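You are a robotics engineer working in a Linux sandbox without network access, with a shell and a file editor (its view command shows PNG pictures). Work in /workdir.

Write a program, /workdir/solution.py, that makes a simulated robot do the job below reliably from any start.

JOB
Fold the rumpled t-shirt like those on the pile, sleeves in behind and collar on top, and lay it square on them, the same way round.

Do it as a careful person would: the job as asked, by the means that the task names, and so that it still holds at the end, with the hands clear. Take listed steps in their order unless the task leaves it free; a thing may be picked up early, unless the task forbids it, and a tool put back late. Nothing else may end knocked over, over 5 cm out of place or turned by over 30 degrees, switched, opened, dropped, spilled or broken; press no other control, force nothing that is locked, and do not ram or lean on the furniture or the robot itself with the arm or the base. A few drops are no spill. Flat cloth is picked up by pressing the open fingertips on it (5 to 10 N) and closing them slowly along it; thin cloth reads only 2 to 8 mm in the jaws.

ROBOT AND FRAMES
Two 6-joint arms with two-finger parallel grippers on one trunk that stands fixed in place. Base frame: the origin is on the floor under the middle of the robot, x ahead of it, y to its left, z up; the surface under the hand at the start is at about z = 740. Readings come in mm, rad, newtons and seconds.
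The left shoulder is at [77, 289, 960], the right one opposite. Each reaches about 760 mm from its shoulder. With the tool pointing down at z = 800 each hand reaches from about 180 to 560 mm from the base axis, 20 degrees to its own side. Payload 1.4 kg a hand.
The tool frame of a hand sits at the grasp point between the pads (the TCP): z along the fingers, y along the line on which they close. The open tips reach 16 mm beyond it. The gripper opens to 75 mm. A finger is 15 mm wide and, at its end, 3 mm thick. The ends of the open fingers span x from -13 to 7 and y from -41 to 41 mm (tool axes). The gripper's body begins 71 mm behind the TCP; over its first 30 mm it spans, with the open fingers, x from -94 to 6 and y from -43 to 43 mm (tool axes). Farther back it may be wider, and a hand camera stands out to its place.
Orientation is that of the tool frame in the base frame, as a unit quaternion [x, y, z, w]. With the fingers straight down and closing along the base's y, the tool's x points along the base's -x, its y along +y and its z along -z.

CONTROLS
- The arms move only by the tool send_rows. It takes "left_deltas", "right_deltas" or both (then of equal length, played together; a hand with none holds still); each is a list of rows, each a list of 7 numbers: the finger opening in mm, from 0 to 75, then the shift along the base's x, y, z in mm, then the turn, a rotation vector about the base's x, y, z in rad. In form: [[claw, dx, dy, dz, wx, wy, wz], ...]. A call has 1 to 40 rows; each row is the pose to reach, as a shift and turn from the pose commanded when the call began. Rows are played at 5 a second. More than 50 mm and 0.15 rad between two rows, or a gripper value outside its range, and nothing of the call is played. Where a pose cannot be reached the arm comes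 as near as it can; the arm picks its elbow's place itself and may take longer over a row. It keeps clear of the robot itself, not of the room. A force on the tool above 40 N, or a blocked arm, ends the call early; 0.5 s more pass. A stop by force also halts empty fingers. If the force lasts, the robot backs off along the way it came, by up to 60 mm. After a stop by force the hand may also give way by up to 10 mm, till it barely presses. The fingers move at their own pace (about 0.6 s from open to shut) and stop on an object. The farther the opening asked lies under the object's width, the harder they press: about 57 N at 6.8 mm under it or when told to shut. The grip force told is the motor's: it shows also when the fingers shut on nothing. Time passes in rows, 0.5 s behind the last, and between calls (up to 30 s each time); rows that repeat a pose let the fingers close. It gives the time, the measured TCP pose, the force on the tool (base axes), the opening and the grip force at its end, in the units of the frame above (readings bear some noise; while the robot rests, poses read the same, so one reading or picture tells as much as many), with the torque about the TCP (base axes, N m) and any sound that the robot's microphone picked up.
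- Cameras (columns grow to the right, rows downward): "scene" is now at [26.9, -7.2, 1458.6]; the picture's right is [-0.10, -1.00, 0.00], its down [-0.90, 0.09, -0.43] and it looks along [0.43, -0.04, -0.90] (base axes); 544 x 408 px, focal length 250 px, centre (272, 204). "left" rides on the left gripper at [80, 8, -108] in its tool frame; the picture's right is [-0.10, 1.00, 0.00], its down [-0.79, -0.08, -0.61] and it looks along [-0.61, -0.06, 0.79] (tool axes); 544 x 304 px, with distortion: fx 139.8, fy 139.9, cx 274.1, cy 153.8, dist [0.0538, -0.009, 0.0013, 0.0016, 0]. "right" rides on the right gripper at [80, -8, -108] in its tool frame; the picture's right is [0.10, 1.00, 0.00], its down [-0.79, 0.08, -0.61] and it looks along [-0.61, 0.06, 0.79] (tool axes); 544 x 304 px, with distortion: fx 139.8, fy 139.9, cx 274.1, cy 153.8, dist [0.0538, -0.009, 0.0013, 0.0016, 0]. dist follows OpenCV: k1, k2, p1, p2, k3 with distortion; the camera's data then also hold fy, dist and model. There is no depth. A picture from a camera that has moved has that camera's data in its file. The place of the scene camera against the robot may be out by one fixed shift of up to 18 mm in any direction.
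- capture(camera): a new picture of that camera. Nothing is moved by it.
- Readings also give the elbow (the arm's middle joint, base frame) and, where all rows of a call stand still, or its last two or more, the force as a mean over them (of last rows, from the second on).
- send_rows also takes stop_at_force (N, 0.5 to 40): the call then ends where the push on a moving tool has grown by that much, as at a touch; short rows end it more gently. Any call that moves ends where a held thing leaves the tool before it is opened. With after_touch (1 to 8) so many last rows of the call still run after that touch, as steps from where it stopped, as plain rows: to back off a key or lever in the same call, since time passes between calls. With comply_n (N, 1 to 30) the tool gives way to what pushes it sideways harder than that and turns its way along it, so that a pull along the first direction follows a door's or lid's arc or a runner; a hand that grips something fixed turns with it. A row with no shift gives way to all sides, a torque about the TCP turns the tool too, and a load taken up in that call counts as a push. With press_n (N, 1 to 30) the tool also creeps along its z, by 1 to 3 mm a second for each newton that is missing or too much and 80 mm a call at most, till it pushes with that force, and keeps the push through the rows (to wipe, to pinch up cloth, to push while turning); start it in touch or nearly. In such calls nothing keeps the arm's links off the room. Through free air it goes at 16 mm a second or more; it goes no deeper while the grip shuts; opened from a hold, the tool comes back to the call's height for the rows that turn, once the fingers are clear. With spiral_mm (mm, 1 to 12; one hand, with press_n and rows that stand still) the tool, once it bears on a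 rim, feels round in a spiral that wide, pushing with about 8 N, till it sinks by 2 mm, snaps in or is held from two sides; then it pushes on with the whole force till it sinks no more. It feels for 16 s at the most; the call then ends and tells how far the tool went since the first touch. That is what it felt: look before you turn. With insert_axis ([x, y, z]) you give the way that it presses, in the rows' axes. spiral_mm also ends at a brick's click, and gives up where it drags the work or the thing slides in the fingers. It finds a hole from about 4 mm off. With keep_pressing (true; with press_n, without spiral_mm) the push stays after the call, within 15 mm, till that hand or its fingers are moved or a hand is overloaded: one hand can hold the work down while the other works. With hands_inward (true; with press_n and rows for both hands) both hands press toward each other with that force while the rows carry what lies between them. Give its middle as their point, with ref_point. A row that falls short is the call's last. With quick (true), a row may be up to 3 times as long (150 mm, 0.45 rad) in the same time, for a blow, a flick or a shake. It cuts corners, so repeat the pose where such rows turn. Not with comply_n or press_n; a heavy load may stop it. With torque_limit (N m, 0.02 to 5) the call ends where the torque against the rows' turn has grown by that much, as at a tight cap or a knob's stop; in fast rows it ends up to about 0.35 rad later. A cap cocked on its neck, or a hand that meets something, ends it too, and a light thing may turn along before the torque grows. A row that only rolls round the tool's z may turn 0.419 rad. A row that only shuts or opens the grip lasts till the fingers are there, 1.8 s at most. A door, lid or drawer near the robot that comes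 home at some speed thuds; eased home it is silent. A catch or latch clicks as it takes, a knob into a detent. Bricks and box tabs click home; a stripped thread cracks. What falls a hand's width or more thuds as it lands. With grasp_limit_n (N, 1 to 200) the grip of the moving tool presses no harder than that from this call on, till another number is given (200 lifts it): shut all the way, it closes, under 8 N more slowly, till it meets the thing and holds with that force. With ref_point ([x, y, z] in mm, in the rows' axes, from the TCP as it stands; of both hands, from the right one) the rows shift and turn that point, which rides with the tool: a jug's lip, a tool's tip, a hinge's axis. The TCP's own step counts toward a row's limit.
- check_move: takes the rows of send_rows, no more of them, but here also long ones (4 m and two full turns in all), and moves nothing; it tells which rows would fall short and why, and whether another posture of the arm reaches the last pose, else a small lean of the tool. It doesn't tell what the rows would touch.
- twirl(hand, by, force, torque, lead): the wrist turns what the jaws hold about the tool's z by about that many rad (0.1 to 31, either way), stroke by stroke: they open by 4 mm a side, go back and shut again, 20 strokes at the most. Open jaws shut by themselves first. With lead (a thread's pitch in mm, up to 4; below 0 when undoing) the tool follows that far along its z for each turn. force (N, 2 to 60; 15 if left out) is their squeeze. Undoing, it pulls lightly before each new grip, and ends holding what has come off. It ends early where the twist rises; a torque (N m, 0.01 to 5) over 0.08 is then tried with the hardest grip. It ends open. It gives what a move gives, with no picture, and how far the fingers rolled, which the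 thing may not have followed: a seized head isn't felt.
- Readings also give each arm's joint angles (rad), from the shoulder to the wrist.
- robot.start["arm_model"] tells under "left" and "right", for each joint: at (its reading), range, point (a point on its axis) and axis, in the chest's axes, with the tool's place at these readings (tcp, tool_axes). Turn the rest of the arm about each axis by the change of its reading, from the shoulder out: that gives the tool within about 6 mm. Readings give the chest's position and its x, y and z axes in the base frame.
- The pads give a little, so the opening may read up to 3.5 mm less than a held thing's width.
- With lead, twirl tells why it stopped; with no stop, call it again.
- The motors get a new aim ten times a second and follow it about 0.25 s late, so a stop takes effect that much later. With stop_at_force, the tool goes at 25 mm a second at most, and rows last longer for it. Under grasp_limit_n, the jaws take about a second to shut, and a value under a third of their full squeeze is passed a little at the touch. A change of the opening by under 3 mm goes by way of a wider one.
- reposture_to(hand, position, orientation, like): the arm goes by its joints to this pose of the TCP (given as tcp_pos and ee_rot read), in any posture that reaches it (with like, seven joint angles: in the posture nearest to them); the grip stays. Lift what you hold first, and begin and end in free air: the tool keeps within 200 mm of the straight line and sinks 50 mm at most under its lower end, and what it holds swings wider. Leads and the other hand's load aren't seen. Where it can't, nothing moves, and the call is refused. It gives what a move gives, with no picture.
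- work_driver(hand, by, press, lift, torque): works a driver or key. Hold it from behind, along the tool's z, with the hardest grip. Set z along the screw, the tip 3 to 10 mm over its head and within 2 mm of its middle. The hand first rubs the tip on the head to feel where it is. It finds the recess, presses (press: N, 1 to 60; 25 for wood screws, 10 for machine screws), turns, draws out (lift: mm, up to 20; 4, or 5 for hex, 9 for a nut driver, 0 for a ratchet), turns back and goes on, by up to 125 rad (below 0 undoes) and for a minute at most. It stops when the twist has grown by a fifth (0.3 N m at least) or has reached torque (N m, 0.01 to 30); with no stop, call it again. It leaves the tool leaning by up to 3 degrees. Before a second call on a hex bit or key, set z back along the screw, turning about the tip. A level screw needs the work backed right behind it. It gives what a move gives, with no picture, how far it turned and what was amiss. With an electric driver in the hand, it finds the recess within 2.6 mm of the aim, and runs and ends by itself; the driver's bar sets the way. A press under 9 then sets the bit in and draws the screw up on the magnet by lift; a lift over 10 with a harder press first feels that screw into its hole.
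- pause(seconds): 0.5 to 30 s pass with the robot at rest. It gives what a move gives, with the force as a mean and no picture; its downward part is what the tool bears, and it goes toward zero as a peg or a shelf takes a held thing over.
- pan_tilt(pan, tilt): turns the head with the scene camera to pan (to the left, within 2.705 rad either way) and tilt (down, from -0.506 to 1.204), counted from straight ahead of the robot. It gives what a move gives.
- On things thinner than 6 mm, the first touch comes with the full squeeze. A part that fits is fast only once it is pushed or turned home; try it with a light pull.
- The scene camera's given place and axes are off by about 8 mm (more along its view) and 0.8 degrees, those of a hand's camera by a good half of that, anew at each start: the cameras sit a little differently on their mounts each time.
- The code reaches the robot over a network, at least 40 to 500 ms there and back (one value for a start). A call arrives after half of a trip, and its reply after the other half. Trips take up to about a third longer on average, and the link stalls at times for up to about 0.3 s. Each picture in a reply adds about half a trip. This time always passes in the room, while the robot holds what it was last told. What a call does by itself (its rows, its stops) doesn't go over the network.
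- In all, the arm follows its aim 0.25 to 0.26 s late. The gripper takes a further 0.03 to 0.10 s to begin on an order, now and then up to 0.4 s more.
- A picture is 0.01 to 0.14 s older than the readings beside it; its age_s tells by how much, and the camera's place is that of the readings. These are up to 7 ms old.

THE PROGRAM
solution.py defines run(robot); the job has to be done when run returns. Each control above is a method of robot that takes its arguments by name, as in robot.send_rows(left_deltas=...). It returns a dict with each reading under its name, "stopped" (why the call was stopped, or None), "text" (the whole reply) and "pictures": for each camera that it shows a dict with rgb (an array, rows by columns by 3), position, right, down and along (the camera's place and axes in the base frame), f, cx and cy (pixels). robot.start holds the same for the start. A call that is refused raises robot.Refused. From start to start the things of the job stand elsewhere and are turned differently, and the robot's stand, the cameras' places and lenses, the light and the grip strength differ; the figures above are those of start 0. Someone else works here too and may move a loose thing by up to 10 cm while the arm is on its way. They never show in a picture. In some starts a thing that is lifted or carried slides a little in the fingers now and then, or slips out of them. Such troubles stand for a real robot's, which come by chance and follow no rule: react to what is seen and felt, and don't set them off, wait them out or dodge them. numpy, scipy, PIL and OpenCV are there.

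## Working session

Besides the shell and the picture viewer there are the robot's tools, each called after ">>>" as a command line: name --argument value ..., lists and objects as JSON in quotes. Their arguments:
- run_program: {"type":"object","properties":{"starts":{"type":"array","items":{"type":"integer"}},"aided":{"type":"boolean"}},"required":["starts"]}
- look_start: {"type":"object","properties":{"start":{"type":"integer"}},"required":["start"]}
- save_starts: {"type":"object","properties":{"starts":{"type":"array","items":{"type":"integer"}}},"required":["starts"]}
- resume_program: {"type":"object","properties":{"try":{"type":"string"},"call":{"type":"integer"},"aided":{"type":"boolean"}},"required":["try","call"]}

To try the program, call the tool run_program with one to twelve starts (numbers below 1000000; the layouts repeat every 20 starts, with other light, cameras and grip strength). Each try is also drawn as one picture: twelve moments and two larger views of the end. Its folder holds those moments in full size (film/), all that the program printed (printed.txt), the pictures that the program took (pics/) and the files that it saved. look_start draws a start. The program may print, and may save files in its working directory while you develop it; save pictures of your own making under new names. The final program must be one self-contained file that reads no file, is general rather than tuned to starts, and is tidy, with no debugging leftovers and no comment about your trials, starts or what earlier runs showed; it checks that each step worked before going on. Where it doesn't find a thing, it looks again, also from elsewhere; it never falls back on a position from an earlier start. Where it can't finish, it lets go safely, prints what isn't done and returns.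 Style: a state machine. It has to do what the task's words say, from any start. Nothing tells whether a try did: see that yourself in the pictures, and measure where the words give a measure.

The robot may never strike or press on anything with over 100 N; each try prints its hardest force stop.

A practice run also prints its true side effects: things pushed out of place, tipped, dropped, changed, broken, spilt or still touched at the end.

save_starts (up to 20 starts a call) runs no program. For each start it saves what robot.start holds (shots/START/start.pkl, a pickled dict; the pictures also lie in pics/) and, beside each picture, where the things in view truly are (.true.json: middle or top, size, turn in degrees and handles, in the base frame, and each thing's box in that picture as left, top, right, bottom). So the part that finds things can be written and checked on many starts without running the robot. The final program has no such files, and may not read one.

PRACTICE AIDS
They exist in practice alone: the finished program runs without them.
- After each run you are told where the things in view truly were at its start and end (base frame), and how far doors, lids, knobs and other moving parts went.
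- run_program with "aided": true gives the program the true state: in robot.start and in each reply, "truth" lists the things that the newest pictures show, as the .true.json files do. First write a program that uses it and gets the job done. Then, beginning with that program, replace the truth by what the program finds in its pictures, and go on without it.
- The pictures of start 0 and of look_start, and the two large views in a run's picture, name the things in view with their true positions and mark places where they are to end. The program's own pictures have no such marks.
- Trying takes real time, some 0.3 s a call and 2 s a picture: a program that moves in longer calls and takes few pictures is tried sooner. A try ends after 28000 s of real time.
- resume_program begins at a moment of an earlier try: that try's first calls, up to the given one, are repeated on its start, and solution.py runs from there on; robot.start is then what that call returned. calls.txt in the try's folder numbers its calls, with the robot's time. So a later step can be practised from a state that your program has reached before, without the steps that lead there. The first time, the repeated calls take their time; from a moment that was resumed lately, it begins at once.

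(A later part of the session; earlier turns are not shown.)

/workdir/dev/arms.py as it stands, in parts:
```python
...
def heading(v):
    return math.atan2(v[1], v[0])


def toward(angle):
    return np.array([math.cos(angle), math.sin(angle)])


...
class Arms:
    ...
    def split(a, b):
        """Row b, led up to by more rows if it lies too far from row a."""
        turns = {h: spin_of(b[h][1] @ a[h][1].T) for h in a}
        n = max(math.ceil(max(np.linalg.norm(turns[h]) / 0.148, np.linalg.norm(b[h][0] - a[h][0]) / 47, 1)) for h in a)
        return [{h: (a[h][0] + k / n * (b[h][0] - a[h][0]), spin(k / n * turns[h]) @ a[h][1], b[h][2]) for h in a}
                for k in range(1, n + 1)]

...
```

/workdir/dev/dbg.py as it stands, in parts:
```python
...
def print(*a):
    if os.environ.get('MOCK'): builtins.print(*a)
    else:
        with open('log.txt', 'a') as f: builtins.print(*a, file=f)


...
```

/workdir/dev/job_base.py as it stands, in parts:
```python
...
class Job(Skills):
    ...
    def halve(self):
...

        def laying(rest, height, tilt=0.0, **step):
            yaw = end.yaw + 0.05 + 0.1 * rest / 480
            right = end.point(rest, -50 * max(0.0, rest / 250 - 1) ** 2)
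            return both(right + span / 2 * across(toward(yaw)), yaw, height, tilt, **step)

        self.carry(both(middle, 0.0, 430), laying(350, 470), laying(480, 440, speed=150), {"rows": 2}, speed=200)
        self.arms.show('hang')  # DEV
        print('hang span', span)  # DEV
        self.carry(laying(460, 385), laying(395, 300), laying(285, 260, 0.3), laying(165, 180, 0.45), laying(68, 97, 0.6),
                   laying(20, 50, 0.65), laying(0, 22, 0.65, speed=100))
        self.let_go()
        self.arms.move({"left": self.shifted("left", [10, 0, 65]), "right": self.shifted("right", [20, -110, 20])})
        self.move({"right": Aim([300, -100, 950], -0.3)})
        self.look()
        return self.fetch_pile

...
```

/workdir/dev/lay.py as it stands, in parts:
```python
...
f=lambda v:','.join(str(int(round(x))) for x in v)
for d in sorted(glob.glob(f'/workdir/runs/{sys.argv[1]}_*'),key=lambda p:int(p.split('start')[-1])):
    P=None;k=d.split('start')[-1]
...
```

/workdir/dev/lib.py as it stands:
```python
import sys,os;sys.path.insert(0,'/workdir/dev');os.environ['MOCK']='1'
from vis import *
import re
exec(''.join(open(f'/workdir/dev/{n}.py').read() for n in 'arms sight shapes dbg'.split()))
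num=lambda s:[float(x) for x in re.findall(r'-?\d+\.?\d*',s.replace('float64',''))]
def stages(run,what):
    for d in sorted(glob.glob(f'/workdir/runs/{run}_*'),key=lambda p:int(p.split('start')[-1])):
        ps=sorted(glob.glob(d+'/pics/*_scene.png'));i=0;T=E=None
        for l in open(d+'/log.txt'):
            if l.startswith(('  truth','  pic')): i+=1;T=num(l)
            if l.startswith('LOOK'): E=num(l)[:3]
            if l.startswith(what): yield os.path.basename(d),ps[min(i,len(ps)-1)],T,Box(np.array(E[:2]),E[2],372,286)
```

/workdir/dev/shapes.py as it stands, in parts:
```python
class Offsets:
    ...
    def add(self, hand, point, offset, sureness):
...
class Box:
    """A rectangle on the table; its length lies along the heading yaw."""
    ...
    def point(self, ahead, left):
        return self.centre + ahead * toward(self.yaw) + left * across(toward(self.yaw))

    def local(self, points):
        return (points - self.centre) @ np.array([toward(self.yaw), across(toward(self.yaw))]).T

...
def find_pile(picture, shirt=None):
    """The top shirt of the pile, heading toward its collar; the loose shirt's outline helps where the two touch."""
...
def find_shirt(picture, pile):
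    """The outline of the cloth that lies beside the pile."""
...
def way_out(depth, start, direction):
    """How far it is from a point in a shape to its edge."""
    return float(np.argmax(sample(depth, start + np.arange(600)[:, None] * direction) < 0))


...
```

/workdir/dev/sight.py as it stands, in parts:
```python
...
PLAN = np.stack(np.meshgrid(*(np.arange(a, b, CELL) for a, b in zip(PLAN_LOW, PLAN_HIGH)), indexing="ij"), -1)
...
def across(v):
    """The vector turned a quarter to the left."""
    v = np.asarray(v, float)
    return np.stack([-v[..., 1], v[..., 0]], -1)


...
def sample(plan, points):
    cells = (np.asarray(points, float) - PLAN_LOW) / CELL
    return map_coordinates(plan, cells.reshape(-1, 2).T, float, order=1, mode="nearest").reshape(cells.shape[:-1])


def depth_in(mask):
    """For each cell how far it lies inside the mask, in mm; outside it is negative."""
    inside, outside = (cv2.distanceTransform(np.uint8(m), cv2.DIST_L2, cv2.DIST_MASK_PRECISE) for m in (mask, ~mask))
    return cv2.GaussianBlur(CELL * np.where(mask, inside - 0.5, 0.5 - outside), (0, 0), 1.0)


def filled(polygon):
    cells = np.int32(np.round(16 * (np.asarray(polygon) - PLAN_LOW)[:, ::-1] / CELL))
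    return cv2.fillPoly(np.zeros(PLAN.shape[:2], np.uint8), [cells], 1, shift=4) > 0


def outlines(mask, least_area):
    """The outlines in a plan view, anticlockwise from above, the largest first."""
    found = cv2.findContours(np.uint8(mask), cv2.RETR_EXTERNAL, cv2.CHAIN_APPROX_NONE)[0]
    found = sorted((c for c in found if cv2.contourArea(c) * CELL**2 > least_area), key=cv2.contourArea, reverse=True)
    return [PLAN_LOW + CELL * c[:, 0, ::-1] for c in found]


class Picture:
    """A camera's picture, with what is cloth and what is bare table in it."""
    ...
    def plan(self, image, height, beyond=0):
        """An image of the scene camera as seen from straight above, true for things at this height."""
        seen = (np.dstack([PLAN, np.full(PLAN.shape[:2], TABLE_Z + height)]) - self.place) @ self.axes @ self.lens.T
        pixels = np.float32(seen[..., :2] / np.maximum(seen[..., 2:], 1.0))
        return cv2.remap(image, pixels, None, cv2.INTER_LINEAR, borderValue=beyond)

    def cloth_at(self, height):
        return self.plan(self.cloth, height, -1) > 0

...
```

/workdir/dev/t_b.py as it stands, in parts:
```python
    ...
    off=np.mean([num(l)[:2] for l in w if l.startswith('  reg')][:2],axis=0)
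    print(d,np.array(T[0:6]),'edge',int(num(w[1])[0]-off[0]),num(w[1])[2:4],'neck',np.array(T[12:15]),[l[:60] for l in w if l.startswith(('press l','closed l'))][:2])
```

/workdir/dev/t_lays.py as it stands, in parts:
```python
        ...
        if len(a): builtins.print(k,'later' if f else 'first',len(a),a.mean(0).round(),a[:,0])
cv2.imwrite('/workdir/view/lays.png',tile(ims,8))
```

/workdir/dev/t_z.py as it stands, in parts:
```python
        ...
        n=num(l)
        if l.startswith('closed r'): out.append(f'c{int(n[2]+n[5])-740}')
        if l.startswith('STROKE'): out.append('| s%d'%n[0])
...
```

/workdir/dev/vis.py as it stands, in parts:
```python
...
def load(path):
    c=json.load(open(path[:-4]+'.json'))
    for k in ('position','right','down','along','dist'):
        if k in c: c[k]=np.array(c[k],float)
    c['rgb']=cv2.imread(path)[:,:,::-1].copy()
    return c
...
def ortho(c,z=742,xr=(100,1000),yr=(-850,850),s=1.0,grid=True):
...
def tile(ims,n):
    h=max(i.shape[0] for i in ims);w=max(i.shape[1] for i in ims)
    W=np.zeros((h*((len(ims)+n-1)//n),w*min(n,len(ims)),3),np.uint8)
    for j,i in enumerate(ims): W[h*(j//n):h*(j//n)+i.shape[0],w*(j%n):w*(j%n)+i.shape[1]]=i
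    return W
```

```bash
cd /workdir; cat > dev/t_h.py <<'EOF'
import sys;sys.path.insert(0,'/workdir/dev')
from lib import *
import builtins
ims=[];rows=[]
for d in sorted(glob.glob(f'/workdir/runs/{sys.argv[1]}_*'),key=lambda p:int(p.split('start')[-1])):
    ps=sorted(glob.glob(d+'/pics/*_scene.png'));i=0;n=0;k=d.split('start')[-1];out=[]
    for l in open(d+'/log.txt'):
        if l.startswith(('  truth','  pic')): i+=1;T=num(l)
        if l.startswith('waist'): out.append('w%d'%num(l)[6])
        if l.startswith('FAIL'): out.append(l.strip())
        if l.startswith('LAY'):
            kind=l.split()[1];v=num(l);L,R=np.array(v[:2]),np.array(v[3:5]);f=Box((L+R)/2,heading(L-R)-np.pi/2,0,0)
            nk=f.local(np.array(T[12:14]));h1=f.local(np.array(T[0:2]));h2=f.local(np.array(T[3:5]))
            out.append(f'{kind}:{int(nk[0])},{int(nk[1])}({int(h1[0])},{int(h2[0])})');rows.append((k,kind,n,*nk,*h1,*h2));n+=1
            im=ortho(load(ps[min(i,len(ps)-1)]),z=745,xr=(200,820),yr=(-100,520),s=0.33);cv2.putText(im,k+' '+kind,(30,im.shape[0]-5),0,0.5,(0,255,255));ims.append(im)
    while len(ims)%8: ims.append(ims[-1]*0)
    builtins.print(k,*out)
for k in sorted(set(r[1] for r in rows)):
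    for f in (0,1):
        a=np.array([r[3:] for r in rows if r[1]==k and (r[2]>0)==f])
        if len(a): builtins.print(k,'later' if f else 'first',len(a),a.mean(0).round(),a.std(0).round())
cv2.imwrite('/workdir/view/lays.png',tile(ims[:40],8));cv2.imwrite('/workdir/view/lays2.png',tile(ims[40:],8))
EOF
python3 dev/t_h.py 034; grep -B12 -A6 FAIL runs/034_start102/log.txt | cut -c1-250 | head -80
```

```text
96 w267 a:301,31(248,254) b:317,31(262,271) c:320,29(265,269) d:324,25(265,262) e:323,27(266,266) a:322,35(263,277) b:333,24(266,273) c:327,31(267,269)
98 w264 e:318,40(243,257) a:309,51(226,263) b:313,46(253,259) c:313,38(228,249) d:313,33(236,247) e:308,33(234,244) a:317,42(224,256) b:319,40(238,253)
100 w276 a:325,42(205,266) b:329,29(231,262) c:334,29(242,257) d:327,30(214,246) e:331,22(241,251) a:337,33(242,270) b:336,32(220,264) c:345,19(246,256)
101 w267 c:313,46(264,262) d:321,48(271,259) e:333,48(275,262) a:346,57(273,276) b:351,54(274,267) c:353,51(274,265) d:339,48(262,262) e:338,44(276,269)
102 w277 e:313,7(259,187) a:324,25(248,228) b:335,6(251,223) c:339,-5(267,229) FAIL halve stopped in row 10 (right hand): the force on the tool passed its limit at 40 N (the readings are from after the stop); the commanded pose is now the measured one w269 w269 e:47,0(-7,347) a:47,0(-7,353) b:48,1(-1,363) c:49,1(-2,387) d:52,3(5,344) e:49,2(4,362) a:49,3(3,363) b:50,1(3,362)
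104 w266 a:340,1(252,236) b:343,-1(253,240) c:346,1(263,247) d:324,10(241,254) e:343,3(268,242) a:344,18(269,255) b:346,14(271,256) c:348,14(270,260)
106 w265 e:289,73(218,276) a:295,78(258,286) b:299,74(273,286) c:297,75(280,284) d:297,75(285,277) e:298,69(282,276) a:304,77(295,284) b:304,72(301,281)
107 w269 b:293,31(233,256) c:310,17(278,270) d:307,15(274,265) e:313,12(272,269) a:315,23(279,279) b:317,23(279,278) c:314,20(282,274) d:321,10(277,260)
108 w284 e:325,1(236,242) a:317,15(240,251) b:332,8(247,245) c:331,4(248,242) d:331,-1(248,229) e:329,-1(247,240) a:338,2(251,246) b:341,2(254,249)
110 w261 a:298,53(257,292) b:307,50(264,293) c:319,48(269,284) d:320,44(270,269) e:316,44(273,268) a:326,55(273,289) b:325,51(275,286) c:323,52(274,276)
a first 4 [ 317.   32.  241.  200.  262. -215.] [17. 20. 21. 25. 20. 17.]
a later 15 [ 287.   35.  223.  195.  279. -192.] [ 95.  25.  90.  26.  35. 108.]
b first 1 [ 293.   32.  234.  162.  256. -219.] [0. 0. 0. 0. 0. 0.]
b later 19 [ 298.   30.  233.  187.  275. -206.] [86. 23. 82. 26. 35. 93.]
c first 1 [ 313.   47.  265.  203.  263. -218.] [0. 0. 0. 0. 0. 0.]
c later 16 [ 311.   27.  247.  195.  270. -220.] [69. 22. 66. 23. 34. 73.]
d later 12 [ 299.   29.  238.  188.  265. -213.] [75. 22. 73. 24. 27. 85.]
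e first 4 [ 312.   31.  239.  164.  241. -249.] [14. 29. 15. 29. 33. 15.]
e later 12 [ 278.   26.  220.  189.  275. -190.] [103.  22. 100.  26.  38. 115.]
hang r [ 294 -214 1180] err [11 -4 -1] F [ 3  2 -4] open 4.0 51.7
  truth [[633, -87, 826], [253, -190, 891], [286, -248, 984], [667, -164, 996]] neck [484, -206, 870] top 1201.0 corners [[691, -171, 1009], [672, -70, 1079], [253, -153, 898], [284, -287, 1130]] centre [471.0, -171.0, 1040.0]
  truth [[658, 103, 750], [257, 21, 743], [297, 42, 764], [733, 186, 761]] neck [548, -4, 742] top 783.0 corners [[733, 186, 761], [605, 377, 756], [208, 229, 758], [261, 5, 746]] centre [468.0, 179.0, 750.0]
LAY a [622 350 756] [263 258 757] 379
  truth [[678, 158, 751], [285, 27, 745], [318, 65, 751], [725, 249, 753]] neck [568, 22, 742] top 783.0 corners [[698, 151, 751], [588, 423, 757], [211, 226, 758], [307, 8, 751]] centre [473.0, 205.0, 750.0]
LAY b [607 401 756] [263 260 757] 379
  truth [[678, 175, 742], [276, 73, 746], [338, 120, 748], [725, 255, 757]] neck [546, 52, 743] top 781.0 corners [[699, 174, 753], [597, 457, 746], [224, 301, 747], [297, 55, 753]] centre [470.0, 241.0, 749.0]
LAY c [612 435 757] [264 312 761] 379
  NOTE ['stopped in row 10 (right hand): the force on the tool passed its limit at 40 N (the readings are from after the stop); the commanded pose is now the measured one']
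  NOTE stopped in row 10 (right hand): the force on the tool passed its limit at 40 N (the readings are from after the stop); the commanded pose is now the measured one
stop l [634 280 934] err [0 0 0] F [ 5 -2  1] open 3.0 43.8
stop r [292 160 945] err [0 0 0] F [ 0 -2  2] open 3.3 51.8
FAIL halve stopped in row 10 (right hand): the force on the tool passed its limit at 40 N (the readings are from after the stop); the commanded pose is now the measured one
halve: stopped in row 10 (right hand): the force on the tool passed its limit at 40 N (the readings are from after the stop); the commanded pose is now the measured one
top l [ 630  178 1460] err [  9  -2 -13] F [-6  1 -5] open 3.0 43.9
top r [ 630 -178 1460] err [ 12   8 -15] F [-6  0 -6] open 3.3 51.5
park l [ 230  560 1009] err [1 0 0] F [-2 -2 -3] open 73.3 0.0
park r [ 230 -560 1009] err [ 0  6 -2] F [-1  2 -2] open 74.6 0.0
  truth [[502, 183, 748], [435, -220, 745], [455, -161, 743], [487, 233, 761]] neck [545, -24, 742] top 801.0 corners [[478, 251, 743], [263, 223, 765], [234, -203, 750], [503, -209, 762]] centre [389.0, 2.0, 755.0]
```

View /workdir/view/lays.png

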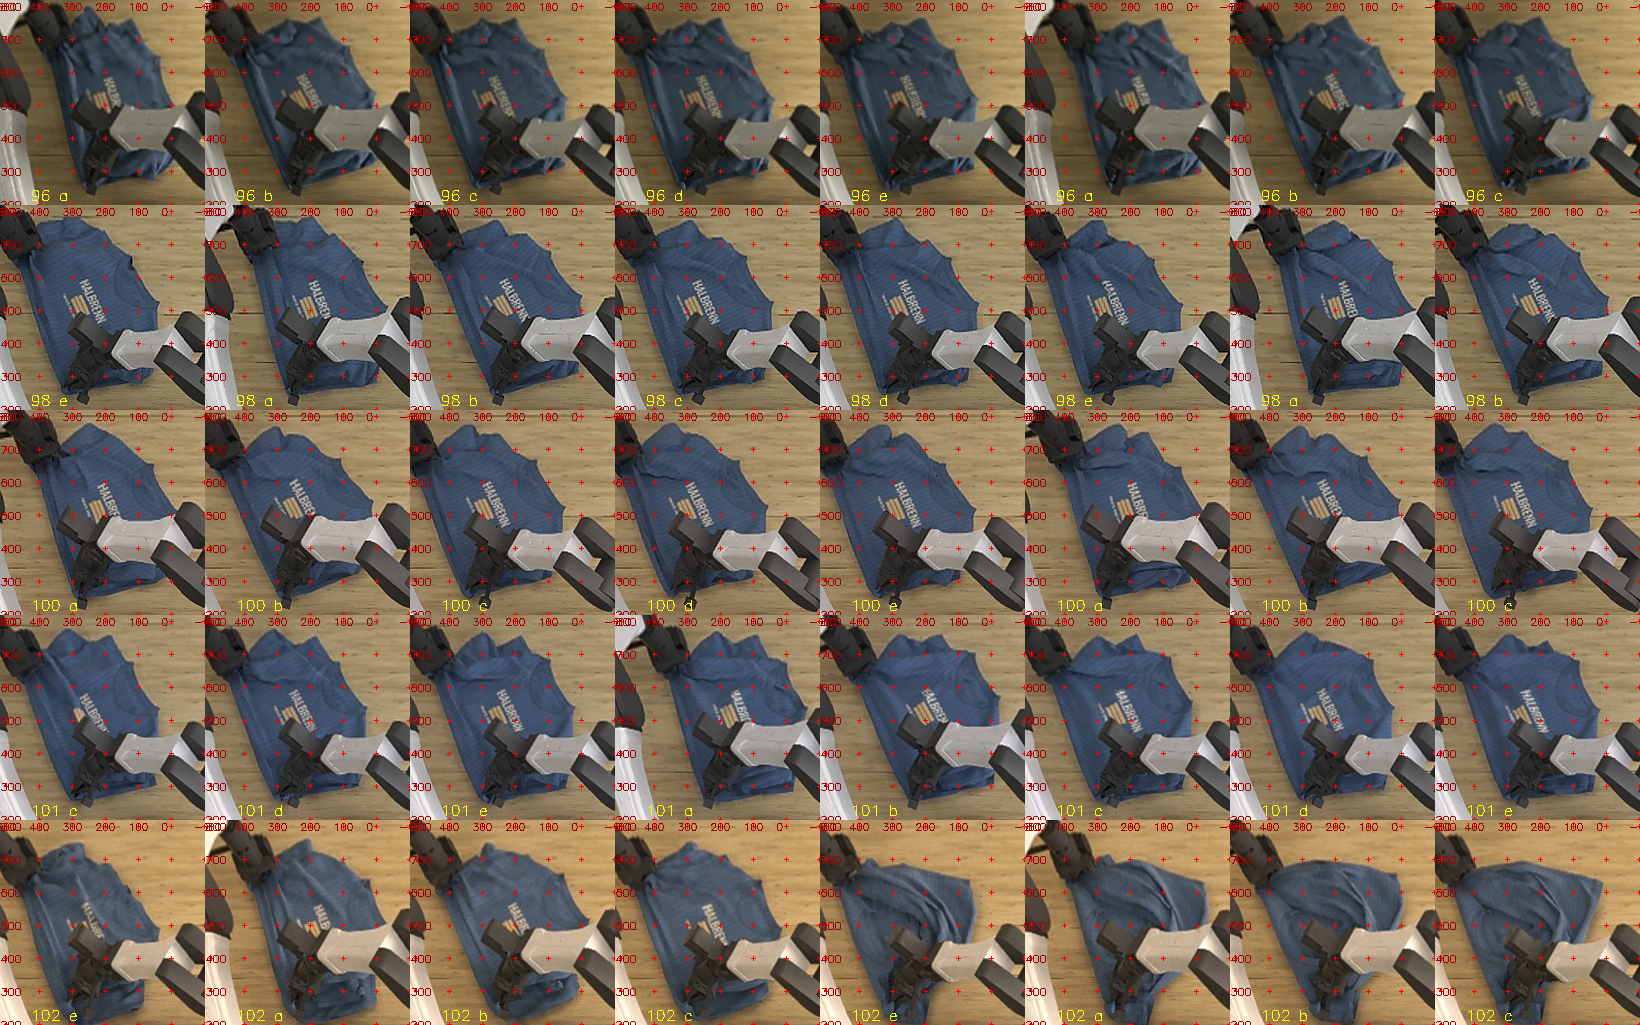

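```bash
cd /workdir; cat > dev/t_hang.py <<'EOF'
import sys;sys.path.insert(0,'/workdir/dev')
from lib import *
import builtins
ims=[]
for d in sorted(glob.glob(f'/workdir/runs/{sys.argv[1]}_*'),key=lambda p:int(p.split('start')[-1])):
    ps=sorted(glob.glob(d+'/pics/*_scene.png'));i=0;n=0;k=d.split('start')[-1];out=[];hang=False
    for l in open(d+'/log.txt'):
        if l.startswith('hang l'): v=num(l);L=np.add(v[:3],v[3:6]);FL=v[6:10]
        if l.startswith('hang r'): v=num(l);R=np.add(v[:3],v[3:6]);hang=True;FR=v[6:10]
        if l.startswith('closed l'): v=num(l);CL=np.array(v[:2])
        if l.startswith('closed r'): v=num(l);CR=np.array(v[:2])
        if l.startswith('waist'): W=T;WI=i
        if l.startswith(('  truth','  pic')):
            i+=1;T=num(l)
            if hang and n<2:
                if n==0:
                    g=Box((CL+CR)/2,heading(CL-CR)-np.pi/2,0,0);out+=['flat',int(np.linalg.norm(CL-CR)),'neck',np.int_(g.local(np.array(W[12:14]))),'hem',np.int_(g.local(np.array(W[0:2]))),np.int_(g.local(np.array(W[3:5])))]
                    ims.append(cv2.resize(ortho(load(ps[WI]),z=742,xr=(200,950),yr=(-375,375),s=0.5),(330,330)))
                f=Box((L+R)[:2]/2,heading(L-R)-np.pi/2,0,0);z=(L+R)[2]/2
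                out+=['\n   hang',int(np.linalg.norm(L-R))]+[np.int_([*f.local(np.array(T[j:j+2])),z-T[j+2]]) for j in (12,0,3)]+[FL,FR]
                if n==0:
                    im=cv2.resize(cv2.imread(ps[i])[0:300,190:490],(330,330),interpolation=cv2.INTER_CUBIC);cv2.putText(im,k,(30,im.shape[0]-5),0,0.5,(0,255,255));ims.append(im)
                n+=1
            hang=False
    builtins.print(k,*out)
cv2.imwrite('/workdir/view/hang.png',tile(ims,4))
EOF
python3 dev/t_hang.py 034
```

```text
96 flat 387 neck [ 87 -21] hem [-236  245] [-234 -219] 
   hang 402 [ 19  11 307] [-26 217 342] [ -61 -215  309] [-11.0, 5.0, -1.0, 3.4] [4.0, 2.0, -4.0, 3.1] 
   hang 403 [ 28   4 310] [-20 220 340] [ -41 -223  312] [-9.0, 3.0, 0.0, 3.4] [3.0, 0.0, -3.0, 3.1]
98 flat 396 neck [ 91 -23] hem [-239  235] [-216 -232] 
   hang 409 [  7  32 302] [-37 211 329] [ -68 -219  292] [-9.0, 3.0, 0.0, 3.5] [2.0, 1.0, -2.0, 3.0] 
   hang 412 [ 23  23 308] [-16 213 330] [ -40 -234  294] [-11.0, 3.0, -1.0, 3.2] [3.0, 1.0, -2.0, 3.0]
100 flat 371 neck [ 91 -15] hem [-218  231] [-218 -229] 
   hang 395 [ 35  14 306] [-51 219 310] [ -58 -215  302] [-10.0, 4.0, -2.0, 3.2] [3.0, 1.0, 0.0, 3.2] 
   hang 395 [ 41   6 313] [-40 221 308] [ -69 -197  304] [-10.0, 4.0, -2.0, 3.2] [2.0, 0.0, -3.0, 3.2]
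101 flat 374 neck [96 -7] hem [-228  219] [-237 -241] 
   hang 392 [ 33  23 309] [-26 196 338] [ -54 -232  299] [-5.0, 2.0, 0.0, 3.1] [3.0, 0.0, -1.0, 2.6] 
   hang 396 [ 40  22 314] [-14 197 339] [ -33 -239  301] [-3.0, 0.0, 0.0, 3.1] [2.0, 1.0, -1.0, 2.3]
102 flat 348 neck [ 31 -54] hem [-253  209] [-233 -244] 
   hang 366 [ 29 -14 300] [-39 164 347] [ -24 -244  283] [-10.0, 3.0, -2.0, 3.3] [5.0, 1.0, -2.0, 4.0] 
   hang 366 [ 47 -10 305] [-15 169 349] [ -43 -223  284] [-7.0, 1.0, 0.0, 3.3] [3.0, 2.0, -4.0, 4.0]
104 flat 360 neck [ 94 -30] hem [-245  219] [-219 -234] 
   hang 370 [ 41  -1 303] [-46 185 318] [ -36 -231  283] [-5.0, 1.0, 0.0, 3.4] [2.0, 1.0, -4.0, 2.7] 
   hang 370 [ 42  -8 313] [-35 184 318] [ -35 -233  285] [-10.0, 5.0, -2.0, 3.4] [3.0, 2.0, -3.0, 2.7]
106 flat 377 neck [159  39] hem [-184  198] [-232 -242] 
   hang 398 [ 34  32 277] [-44 164 348] [ -30 -258  302] [-9.0, 4.0, -1.0, 3.5] [2.0, 2.0, 0.0, 2.7] 
   hang 398 [ 44  37 280] [-43 162 344] [ -30 -260  303] [-9.0, 4.0, -2.0, 3.5] [2.0, 0.0, -2.0, 2.7]
107 flat 392 neck [ 76 -27] hem [-215  240] [-223 -222] 
   hang 412 [ 17  16 290] [-37 219 337] [ -63 -222  309] [-9.0, 4.0, 0.0, 3.2] [2.0, 1.0, 0.0, 3.5] 
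   hang 414 [ 31   3 303] [-30 212 332] [ -29 -232  318] [-9.0, 4.0, 0.0, 2.9] [1.0, 2.0, -4.0, 3.2]
108 flat 387 neck [ 68 -43] hem [-273  226] [-221 -231] 
   hang 406 [ 31  -9 315] [-23 206 318] [ -58 -217  280] [-12.0, 3.0, 0.0, 3.0] [4.0, 2.0, -3.0, 2.2] 
   hang 406 [ 28  -5 318] [-20 203 315] [ -50 -215  284] [-11.0, 3.0, 0.0, 3.0] [3.0, 0.0, -4.0, 2.2]
110 flat 386 neck [94 20] hem [-213  224] [-242 -241] 
   hang 411 [  5  33 293] [-34 222 311] [ -41 -234  309] [-3.0, 1.0, 0.0, 3.4] [0.0, 0.0, -2.0, 3.0] 
   hang 412 [ 18  28 297] [-24 217 314] [ -27 -237  315] [-8.0, 5.0, -1.0, 3.4] [0.0, 0.0, -5.0, 3.0]
```

View /workdir/view/hang.png

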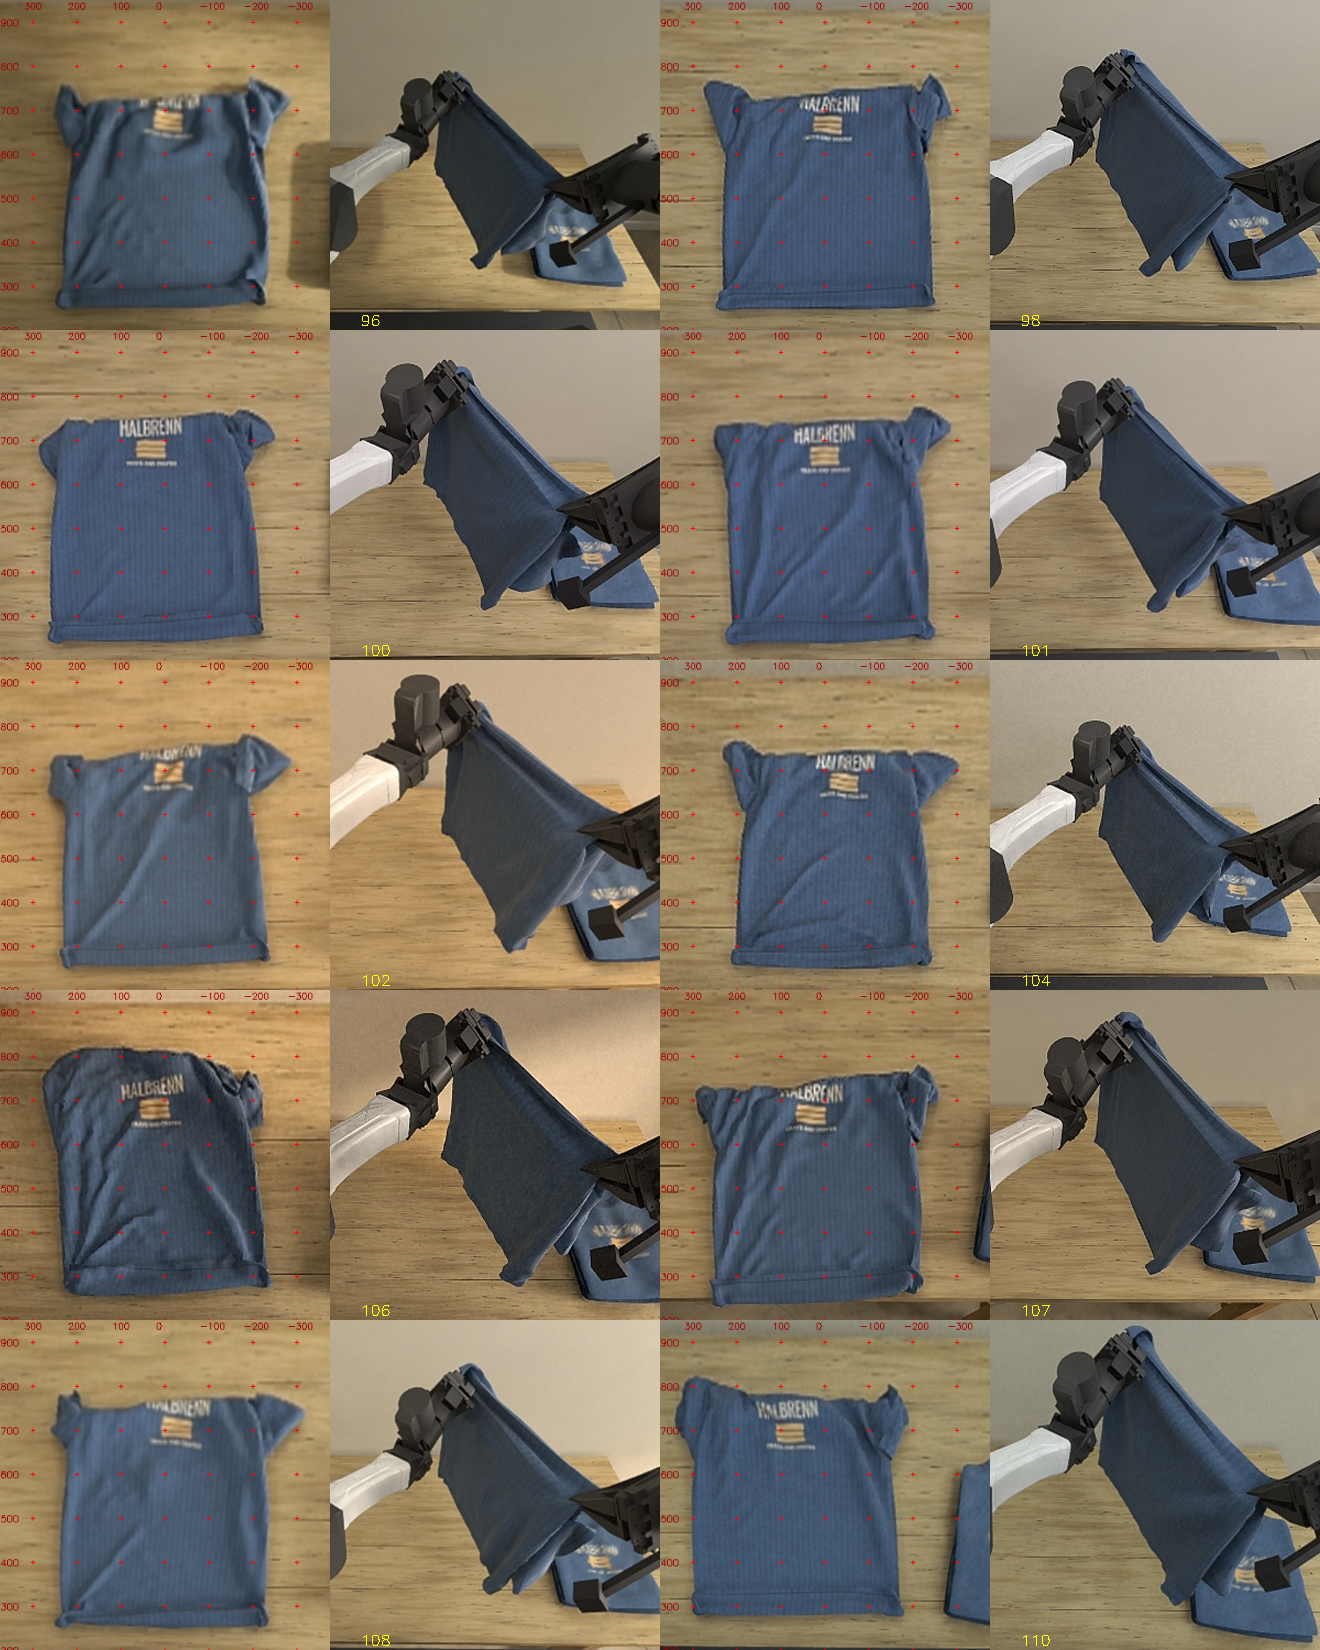

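```bash
cd /workdir; for r in 024 025 026 030 032; do echo == $r; f=dev/job$r.py; sed -n '/def halve/,/def fetch/p' $f | grep -E "pinch|span =|end =|yaw =|roll"; grep -n "draw_out(HANDS\|def step(x" $f; done
cat > dev/t_reg2.py <<'EOF'
import sys;sys.path.insert(0,'/workdir/dev')
from lib import *
import builtins,pickle
def print_angle(p,m,z=4):
    ink=np.clip(-p.plan(p.tint,z),0,1)*(depth_in(filled(outlines(p.cloth_at(z)&(PLAN[...,1]>-330),15000)[0]))>3)
    best=[]
    for a in np.arange(-.4,.4,.01):
        b=Box(m,a,0,0);g=np.array([[b.point(u,v) for v in np.arange(-60,61,3)] for u in np.arange(-55,50,2)])
        best.append((np.sum(np.diff(sample(ink,g).mean(1))**2),a))
    return max(best)[1]
rows=[]
for d in sorted(sum([glob.glob(f'/workdir/runs/{r}_*') for r in ('025','026','032','033')],[])):
    ps=sorted(glob.glob(d+'/pics/*_scene.png'));i=0;r={'k':d[-12:]};st=0
    for l in open(d+'/log.txt'):
        if l.startswith(('  truth','  pic')): i+=1;T=num(l)
        if l.startswith('FAIL'): break
        if l.startswith('waist'):
            p=Picture(load(ps[i]));sh=find_shirt(p,find_pile(p));dep=depth_in(filled(sh));v=num(l);hem=Box(np.array(v[:2]),v[2],0,0)
            if len(v)<9: break
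            m=hem.point(*v[7:9]);r.update(ahead=v[6],pa=v[7],plat=v[8]-(v[4]-v[5])/2,mid=(v[4]-v[5])/2,w=v[4]+v[5],hemyaw=v[2],pang=print_angle(p,m)-v[2])
            fl,fr=[way_out(dep,hem.point(300,s*110+v[8]),toward(hem.yaw))+300 for s in (1,-1)];r.update(far=(fl+fr)/2,fars=(fl-fr))
            a,b=[way_out(dep,hem.point(50,0),s*across(toward(hem.yaw))) for s in (1,-1)];r.update(shear=r['mid']-(a-b)/2)
            W=T;st=1;r['n']=0
        if st==1:
            if l.startswith('closed l'): CL=np.array(num(l)[:2]);r['ol']=num(l)[9];r['n']+=1
            if l.startswith('closed r'): CR=np.array(num(l)[:2]);r['or']=num(l)[9];r['n']+=1
            if l.startswith('  reg l'): r['gl']=num(l)[2]-num(l)[0];OL=np.array(num(l)[2:4])
            if l.startswith('  reg r'): r['gr']=num(l)[2]-num(l)[0];OR=np.array(num(l)[2:4])
            if l.startswith('hang span'): r['span']=num(l)[0]
            if l.startswith('halved'):
                v=num(l);r.update(pf=v[4],L=v[5],lat=v[6],slant=v[7],W=v[10]+v[11])
                g=Box((CL+CR)/2,heading(CL-CR)-np.pi/2,0,0);r['gyaw']=g.yaw-hem.yaw;r['gyaw2']=heading(CL+OL-CR-OR)-np.pi/2-hem.yaw;r['fneck']=g.local(np.array(W[12:14]))[1]
                r['fhem']=g.local(np.array(W[0:2]))[0]-g.local(np.array(W[3:5]))[0]
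                f=Box(np.array(v[:2]),v[2],0,0);r['nk'],r['nl']=f.local(np.array(T[12:14]));r['h1'],r['h1l']=f.local(np.array(T[0:2]));r['h2'],r['h2l']=f.local(np.array(T[3:5]));r['nm']=r['nl']-(v[10]-v[11])/2
                rows.append(r);break
pickle.dump(rows,open('/tmp/rows.pkl','wb'))
K=[k for k in rows[-1] if k!='k' and all(k in r for r in rows)]
builtins.print(' '*12,*[k.rjust(5) for k in K])
for r in rows: builtins.print(r['k'],*[('%5d'%(r[k]*(100 if k in('hemyaw','pang','slant','gyaw','gyaw2') else 1))) for k in K])
A=np.array([[r[k] for k in K] for r in rows]);C=np.corrcoef(A.T)
for t in ('pf','nk','nl','nm','slant','h2'): builtins.print(t.ljust(12),*['%5d'%(100*c) for c in C[K.index(t)]])
EOF
python3 dev/t_reg2.py
```

```text
== 024
        if not self.pinch({"left": Pinch(spots["left"], 0.0), "right": Pinch(spots["right"], 0.3)}, 7):
        middle, span = (self.arms.tip("left") + self.arms.tip("right"))[:2] / 2, self.span() + 12
        end = Box(np.array([255.0, 266.0]), HALVED_YAW - 0.08, 0, 0)
            roll = max(yaw + 0.3, bearing("right", right) - 1.6)
                    "right": Aim(right, axes=tool_axes(roll, tilt, 1.75)) if tilt else Aim(right, roll)}
            yaw = end.yaw + 0.05 + V['twist'] * rest / 480
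== 025
        if not self.pinch({"left": Pinch(spots["left"], 0.0), "right": Pinch(spots["right"], 0.3)}, 7):
        middle, span = (self.arms.tip("left") + self.arms.tip("right"))[:2] / 2, max(self.span() + 12, 406)
        end = Box(np.array([255.0, 266.0]), HALVED_YAW - 0.08, 0, 0)
            roll = max(yaw + 0.3, bearing("right", right) - 1.6)
                    "right": Aim(right, axes=tool_axes(roll, tilt, 1.75)) if tilt else Aim(right, roll)}
            yaw = end.yaw + 0.05 + 0.1 * rest / 480
== 026
        if not self.pinch({"left": Pinch(spots["left"], 0.0), "right": Pinch(spots["right"], 0.3)}, 7):
        middle, span = (self.arms.tip("left") + self.arms.tip("right"))[:2] / 2, max(self.span() + 12, 406)
        end = Box(np.array([255.0, 266.0]), HALVED_YAW - 0.08, 0, 0)
            roll = max(yaw + 0.3, bearing("right", right) - 1.6)
                    "right": Aim(right, axes=tool_axes(roll, tilt, 1.75)) if tilt else Aim(right, roll)}
            yaw = end.yaw + 0.05 + 0.1 * rest / 480
== 030
        if not self.pinch({"left": Pinch(spots["left"], 0.0), "right": Pinch(spots["right"], 0.3)}, 7):
        middle, span = (self.arms.tip("left") + self.arms.tip("right"))[:2] / 2, np.linalg.norm(self.caught['left'] - self.caught['right']) + V['taut']
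        end = Box(np.array([255.0, 266.0]), HALVED_YAW - 0.08, 0, 0)
            roll = max(yaw + 0.3, bearing("right", right) - 1.6)
                    "right": Aim(right, axes=tool_axes(roll, tilt, 1.75)) if tilt else Aim(right, roll)}
            yaw = end.yaw + 0.05 + 0.1 * rest / 480
== 032
        caught = self.pinch({"left": Pinch(spots["left"], 0.0), "right": Pinch(spots["right"], 0.3)}, press=7)
        span = np.linalg.norm(caught["left"] - caught["right"]) + 20
        end = Box(np.array([255.0, 266.0]), HALVED_YAW - 0.08, 0, 0)
            roll = max(yaw + 0.3, bearing("right", right) - 1.6)
                    "right": Aim(right, axes=tool_axes(roll, tilt, 1.75)) if tilt else Aim(right, roll)}
            yaw = end.yaw + 0.05 + 0.1 * rest / 480
154:        def step(x, height, span=span, **more):
222:        self.draw_out(HANDS, V['wide'])
             ahead    pa  plat   mid     w hemyaw  pang   far  fars shear     n    gl    gr    ol    or  span    pf     L   lat slant     W  gyaw gyaw2 fneck  fhem    nk    nl    h1   h1l    h2   h2l    nm
/025_start52   257   417    -3   -18   466     4    -3   495   -52   -17     2     0     0     3     6   406   135   346    20   -23   533     0     0   -53    -3   343    25   270   178   312  -209    24
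/025_start53   249   406   -22   -22   460     6    33   533   -26   -21     2     4     1     3     8   406   164   389     4     0   495     0     0   -50    11   378    -8   276   201   303  -236   -12
/025_start54   261   423    -3   -13   459     2    -5   498   -22   -13     2     1    -1     3     7   406   154   370    12    -6   462     1     0   -24    12   360     9   276   209   289  -237    14
/025_start55   269   434    -5    -9   484     4    -3   521     1    -8     2    10     0     5     3   412   156   380    12   -11   514     1     0   -14    18   348   -31   234   123   284  -297   -29
/025_start56   268   432    -7   -14   453     3   -20   480    11   -11     2    -1     5     3     3   406   143   361    22   -19   479    -1     0    -6    -5   351    -8   291   158   291  -272     1
/025_start57   255   413     4   -23   447     5     0   475   -27   -19     2    -1     0     3     4   406   126   328    36   -27   468    -3    -1   -28   -16   303    23   230   168   280  -247    43
/025_start58   275   442    -4   -12   442     4    -2   493   -21    -3     2     2     7     4     5   406   132   345    36   -27   472    -2     0   -38   -21   309     8   246   139   263  -257    17
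/025_start59   255   414    -5    -5   434     3    30   493     5    -3     2    -5   -10     6     3   406   158   360    30   -23   462     2     0    20    33   339    59   231   192   270  -216    68
/025_start60   264   427    -2    -1   475     2    -2   502   -10    -1     2     0     0     6     3   412   135   356    12   -14   517     1     0   -14     6   336    -9   250   151   301  -249   -10
/025_start61   259   419    11   -10   425     0    -1   477    -8    -6     2     0     2     7     6   406   132   332    36   -21   470    -2    -1     7    -9   294     0   257   146   239  -260    21
/025_start62   275   442   -14    -7   464    -1    -4   491   -12    -4     2     3     9     2     2   406   145   358    18   -16   490    -2     0   -46   -42   330    21   242   195   283  -220    15
/025_start63   258   418   -11   -21   450     3   -13   492   -13   -21     2     2    -1     6     4   406   147   357    20   -12   462     0     0   -28    -5   325    27   238   210   298  -226    38
/026_start64   257   417   -10   -16   438     1    -6   485   -10    -9     2    -5    -2     3     3   406   160   358    18   -16   451    -1     0   -16    -6   356    22   276   173   283  -232    28
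/026_start65   260   420   -17    -5   442     1   -41   514    -2    -2     2     3     2     3     3   406   175   384   -12     3   465     0     0   -37     6   362   -19   251   189   272  -236   -24
/026_start66   259   419    -1    12   443     2   -42   520   -21    17     2    -3    -6     3     6   406   145   347    56   -24   503     0    -1    15    31   326    40   298   134   277  -290    36
/026_start67   259   419    -4   -12   474     4    -9   502   -12   -15     2     0     3     2     5   413   146   365     8   -13   485     0     0   -42    14   353    -9   294   183   301  -250     0
/026_start68   270   435    -7   -18   421     0    -3   487   -27   -13     2    -1     8     6     3   406    45   205   -18   -14   543    -3     0   -30   -14   194   -11    57    92    36  -222   -32
/026_start69   265   428   -14   -16   447     0     0   500   -30   -15     2    -2     0     6     3   406   137   353    24   -18   490    -4    -1   -39   -33   335    27   290   182   300  -241    30
/026_start70   265   428    20   -10   435     4    -4   501    30   -14     2    -1    -3     4     3   406   142   365    -4    -4   477     2     0    32    31   344   -11   272   145   274  -249    11
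/026_start71   258   418   -19   -22   465     8     0   474   -10   -15     2     1     0     3     2   406   155   375    12   -12   486    -1     0   -51    21   367    11   275   189   298  -246    25
/026_start72   267   431    -8   -10   477     1   -11   526     4   -11     2    -2     0     2     3   424   142   367     6    -8   488     0     0   -23    -1   356    13   292   212   316  -221    28
/026_start73   250   407     3   -14   458     5    -9   502   -11   -11     2    -2     1     6     3   410   159   381    10   -16   469    -2     0    -7    -9   364    21   250   190   283  -240    36
/026_start74   265   428   -14   -22   472     5   -12   503    10   -24     2    -6     0     4     4   406   157   382     8    -2   476     0     0   -21    24   360    15   277   219   294  -220    14
/026_start75   260   422   -12   -20   454     5    -4   512     7   -19     2     5     2     3     3   406   145   362     0    -5   488     1     0   -12     9   360   -28   221   118   290  -248   -20
/032_start88   279   438   -13   -16   447     2   -15   502   -26   -15     2     2     6     6     3   403   148   366    12    -4   466    -1     0   -57   -18   351     0   259   171   280  -240     1
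/032_start89   275   433   -13    -7   463    -2   -14   522   -32    -6     2     0     9     2     3   422   162   388    -2    -1   478    -5     0   -41   -44   364     2   263   189   273  -236     1
/032_start90   269   424    13    -6   461     0     1   523     0    -7     2     7     0     7     6   409   151   362    20   -13   482     4     0    15    24   310    13   225   157   268  -251    28
/032_start91   268   422    -8    -4   469    -1    -8   487   -19    -3     2     2     1     3     4   432   145   363    10   -14   491     0     0   -38   -35   328    -4   264   205   284  -239     0
/032_start92   259   410    -7    -7   438     3    -8   496   -13    -3     2     3    -3     6     4   403   136   348     2    -5   460     0     0   -33     3   328     3   280   213   302  -220     6
/032_start93   256   406    -5    -8   473     4    -9   506     7     0     2     2    -2     6     3   429   151   375    16    -8   491     0     0   -12    20   364     1   300   182   316  -261     7
/032_start94   258   408   -10    -3   445     1    -6   503     2    -2     2     0    -1     3     3   405   150   372    10    -6   466     0     0   -19    15   345    36   261   201   259  -218    39
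/032_start95   257   407     0    -7   453     4    20   505     5    -3     2     1    -2     8     3   412   164   383    10    -2   472     2     0     6     1   386    28   261   197   287  -232    38
/032_start96   265   418    -9    -5   451     4   -13   491    -1    -7     2     1     7     5     3   405   150   361    34   -28   487    -1     0   -25    15   356    12   238   187   297  -236    12
/032_start97   255   404    -3   -15   459     2    -9   488   -27   -10     2     0     1     2     3   419   153   365    -2    -4   487    -1    -1   -27   -23   334    -1   276   201   282  -261     6
/032_start98   262   413    -1   -19   440     3   -43   489   -15   -16     2     0     1     4     3   397   137   352    30   -20   491     0     0   -23   -10   333    34   260   225   296  -220    29
/032_start99   266   420     0    -3   462     0     0   508    -6    -1     2    -4     0     3     2   419   145   362    16   -16   500     0     0     4    -8   357    -3   273   115   299  -273    -4
033_start100   273   425    -2   -10   474     2    -9   516   -10    -9     2     3    -1     3     3   419   161   384   -12    -1   484     0     0   -22   -29   387   -19   318   189   320  -263   -19
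033_start101   270   420    -1    -5   457     3    -2   493     7    -4     2     1     0     3     2   408   129   343   -64    -1   499     0     0     1    24   301    23   267   169   296  -261    29
033_start102   284   441   -15   -12   441     3   -30   507   -11   -10     2     0     1     5     3   388   145   360    48   -28   482    -4     0   -41   -13   350    19   276   164   283  -233    18
033_start103   266   415   -26    -8   422     6   -21   487   -20    -7     2     0    13     8     6   375   152   374    12    -4   464    -5     0   -46    -6   332    29   255   202   252  -231    29
033_start104   253   396    -4     4   447    -1    -3   486   -15     4     2     0     1     3     3   412   146   354    24   -21   475     0     0   -13   -10   323    29   253   174   242  -252    34
033_start105   274   427    -2   -14   451     5    -9   519    -5   -13     2     7     0     3     3   414   159   378    -4    -8   461     2     0   -11    18   353   -10   231   158   297  -244    -2
033_start106   271   423    -4     7   468     2     5   533    28     9     2     0     3     3     2   418   136   354    46   -17   514     0     0    21    44   328    18   311   136   288  -297    22
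033_start107   275   429    12   -13   441     1    -6   492   -17    -9     2     0     5     4     2   400   131   336    42   -25   465    -2    -1    -8   -14   324    13   288   184   287  -242    42
033_start108   288   450    -9   -15   455    -2    -3   514    -8   -14     2     5     5     4     3   407   136   357     6    -3   495     0     0   -21   -35   338    -2   290   193   298  -245     3
033_start109   271   422    -5    -8   442    -6    -4   501   -27    -3     2    -2     1     3     6   404   143   350    24   -17   498    -3    -1   -33   -70   320    15   279   190   280  -260    34
033_start110   271   422     9    -2   459     2    -1   514    15    -2     2     3    -7     3     3   414   134   342    30   -20   502     5     0     9    46   310     1   265   171   306  -275     4
033_start111   267   417    -3   -22   454     5     0   479   -17   -16     2     3     1     3     3   406   140   354    28   -23   500    -1     0   -39   -16   331     4   257   192   285  -258     7
numpy/lib/_function_base_impl.py:3065: RuntimeWarning: invalid value encountered in divide
  c /= stddev[:, None]
numpy/lib/_function_base_impl.py:3066: RuntimeWarning: invalid value encountered in divide
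  c /= stddev[None, :]
Traceback (most recent call last):
  File "/workdir/dev/t_reg2.py", line 41, in <module>
    for t in ('pf','nk','nl','nm','slant','h2'): builtins.print(t.ljust(12),*['%5d'%(100*c) for c in C[K.index(t)]])
                                                                              ~~~~~^^~~~~~~
ValueError: cannot convert float NaN to integer
```

```bash
cd /workdir; cat > /tmp/c.py <<'EOF'
import pickle,numpy as np,itertools
rows=[r for r in pickle.load(open('/tmp/rows.pkl','rb')) if r['pf']>100]
for r in rows: r['pd']=r['pa']-r['ahead'];r['taut']=r['span']-r['w'];r['tot']=r['nk']+(r['h1']+r['h2'])/2;r['hl']=(r['h1l']+r['h2l'])/2
K=[k for k in rows[-1] if k not in('k','n') and all(k in r for r in rows)]
A=np.array([[r[k] for k in K] for r in rows]);C=np.corrcoef(A.T)
print(' '*6,*[k.rjust(5)[:5] for k in K])
for t in ('pf','L','nk','nl','nm','slant','h2','tot'): print(t.ljust(6),*['%5d'%(100*c) for c in C[K.index(t)]])
print('mean  ',*['%5d'%x for x in A.mean(0)]);print('std   ',*['%5d'%x for x in A.std(0)])
F='ahead pa pd plat mid w hemyaw far fars shear ol or span taut gyaw2'.split()
for t in ('L','slant','nk','tot'):
    res=[]
    for c in itertools.combinations(F,3):
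        X=np.column_stack([A[:,K.index(k)] for k in c]+[np.ones(len(A))]);y=A[:,K.index(t)];b=np.linalg.lstsq(X,y,rcond=None)[0];res.append((round(np.std(y-X@b)/y.std(),2),c,b.round(4)))
    print(t);[print('  ',r) for r in sorted(res,key=lambda r:r[0])[:3]]
EOF
python3 /tmp/c.py
```

```text
       ahead    pa  plat   mid     w hemya  pang   far  fars shear    gl    gr    ol    or  span    pf     L   lat slant     W  gyaw gyaw2 fneck  fhem    nk    nl    h1   h1l    h2   h2l    nm    pd  taut   tot    hl
pf       -25   -21   -39    -2    13    13     1    30     5    -4     8    -4     2     2    11   100    87   -27    50   -32    13    34   -10     8    73   -14    -8    23    -3    17   -24    -4    -7    45    22
L         -9    -7   -43    -8    37    22     2    43    14   -15    19     9     1    -6    20    87   100   -42    66   -13    10    46   -17     8    82   -30     4    24    14    14   -40     0   -32    61    21
nk       -14    -7   -38   -20    36    29     4    33     7   -24     0    -1    -6   -16    18    73    82   -26    46    -7     8    45   -19     5    99   -27    23    19    41    20   -37     6   -32    87    21
nl       -22   -28    -4    15   -39    -5     4   -28   -15    20   -54   -18    19     6   -33   -14   -30    36   -39   -17   -16   -10    10     3   -27    99    -3    34   -24    37    91   -21    23   -26    39
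nm       -23   -27    18     6   -44    -6    14   -36    -8    12   -54   -20    23     5   -29   -24   -40    36   -43   -28   -15   -18    22     2   -37    91    -5    26   -30    31   100   -17    34   -35    31
slant     -2    -4   -27   -10    22     3     4    38    17   -18    28     5    -3    -2    17    50    66   -79    99   -16    16    37    -9     5    46   -39    13    26    15    13   -43    -5   -14    40    22
h2         7    10    -7   -26    60    21     4    28     4   -29    10   -24   -21   -19    35    -3    14   -22    15    40    26    22   -15    10    41   -24    41    18    99     3   -30     8   -50    69    13
tot       -3     0   -29   -16    48    19     0    36     7   -17    -7   -10   -19   -16    29    45    61   -23    40    13     8    33   -17     4    87   -26    62    23    69     6   -35     3   -38    99    17
mean     264   421    -5   -10   453     0     0   501    -9    -8     0     1     4     3   408   146   362    15     0   483     0     0   -19    -1   341     9   266   178   287  -246    15   157   -45   618   -33
std        8    10     9     7    13     0     0    14    15     8     3     4     1     1     9    10    14    19     0    17     0     0    21    24    21    18    22    26    17    20    20     5    10    31    21
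L
   (np.float64(0.71), ('plat', 'far', 'gyaw2'), array([-5.897000e-01,  3.739000e-01,  8.917138e+02,  1.742820e+02]))
   (np.float64(0.76), ('plat', 'hemyaw', 'far'), array([ -0.622 , 134.8227,   0.4428, 133.6872]))
   (np.float64(0.76), ('plat', 'span', 'gyaw2'), array([-7.143000e-01,  4.252000e-01,  8.982542e+02,  1.872812e+02]))
slant
   (np.float64(0.83), ('plat', 'far', 'gyaw2'), array([-2.2000e-03,  2.0000e-03,  4.5237e+00, -1.1405e+00]))
   (np.float64(0.83), ('far', 'shear', 'gyaw2'), array([ 2.3000e-03, -2.3000e-03,  4.4096e+00, -1.3012e+00]))
   (np.float64(0.84), ('mid', 'far', 'gyaw2'), array([-2.4000e-03,  2.5000e-03,  4.6272e+00, -1.3751e+00]))
nk
   (np.float64(0.78), ('plat', 'far', 'gyaw2'), array([-7.6510000e-01,  4.0790000e-01,  1.3604606e+03,  1.3733480e+02]))
   (np.float64(0.79), ('mid', 'far', 'gyaw2'), array([-8.4760000e-01,  5.6500000e-01,  1.3970741e+03,  5.3956600e+01]))
   (np.float64(0.8), ('plat', 'w', 'gyaw2'), array([-7.7420000e-01,  3.6330000e-01,  1.1975329e+03,  1.7637350e+02]))
tot
   (np.float64(0.81), ('plat', 'w', 'far'), array([ -0.9309,   0.8879,   0.4472, -13.7794]))
   (np.float64(0.82), ('plat', 'w', 'hemyaw'), array([ -0.882 ,   1.0612, 173.9614, 127.8797]))
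   (np.float64(0.82), ('plat', 'w', 'gyaw2'), array([-8.692000e-01,  9.563000e-01,  8.796020e+02,  1.823823e+02]))
```

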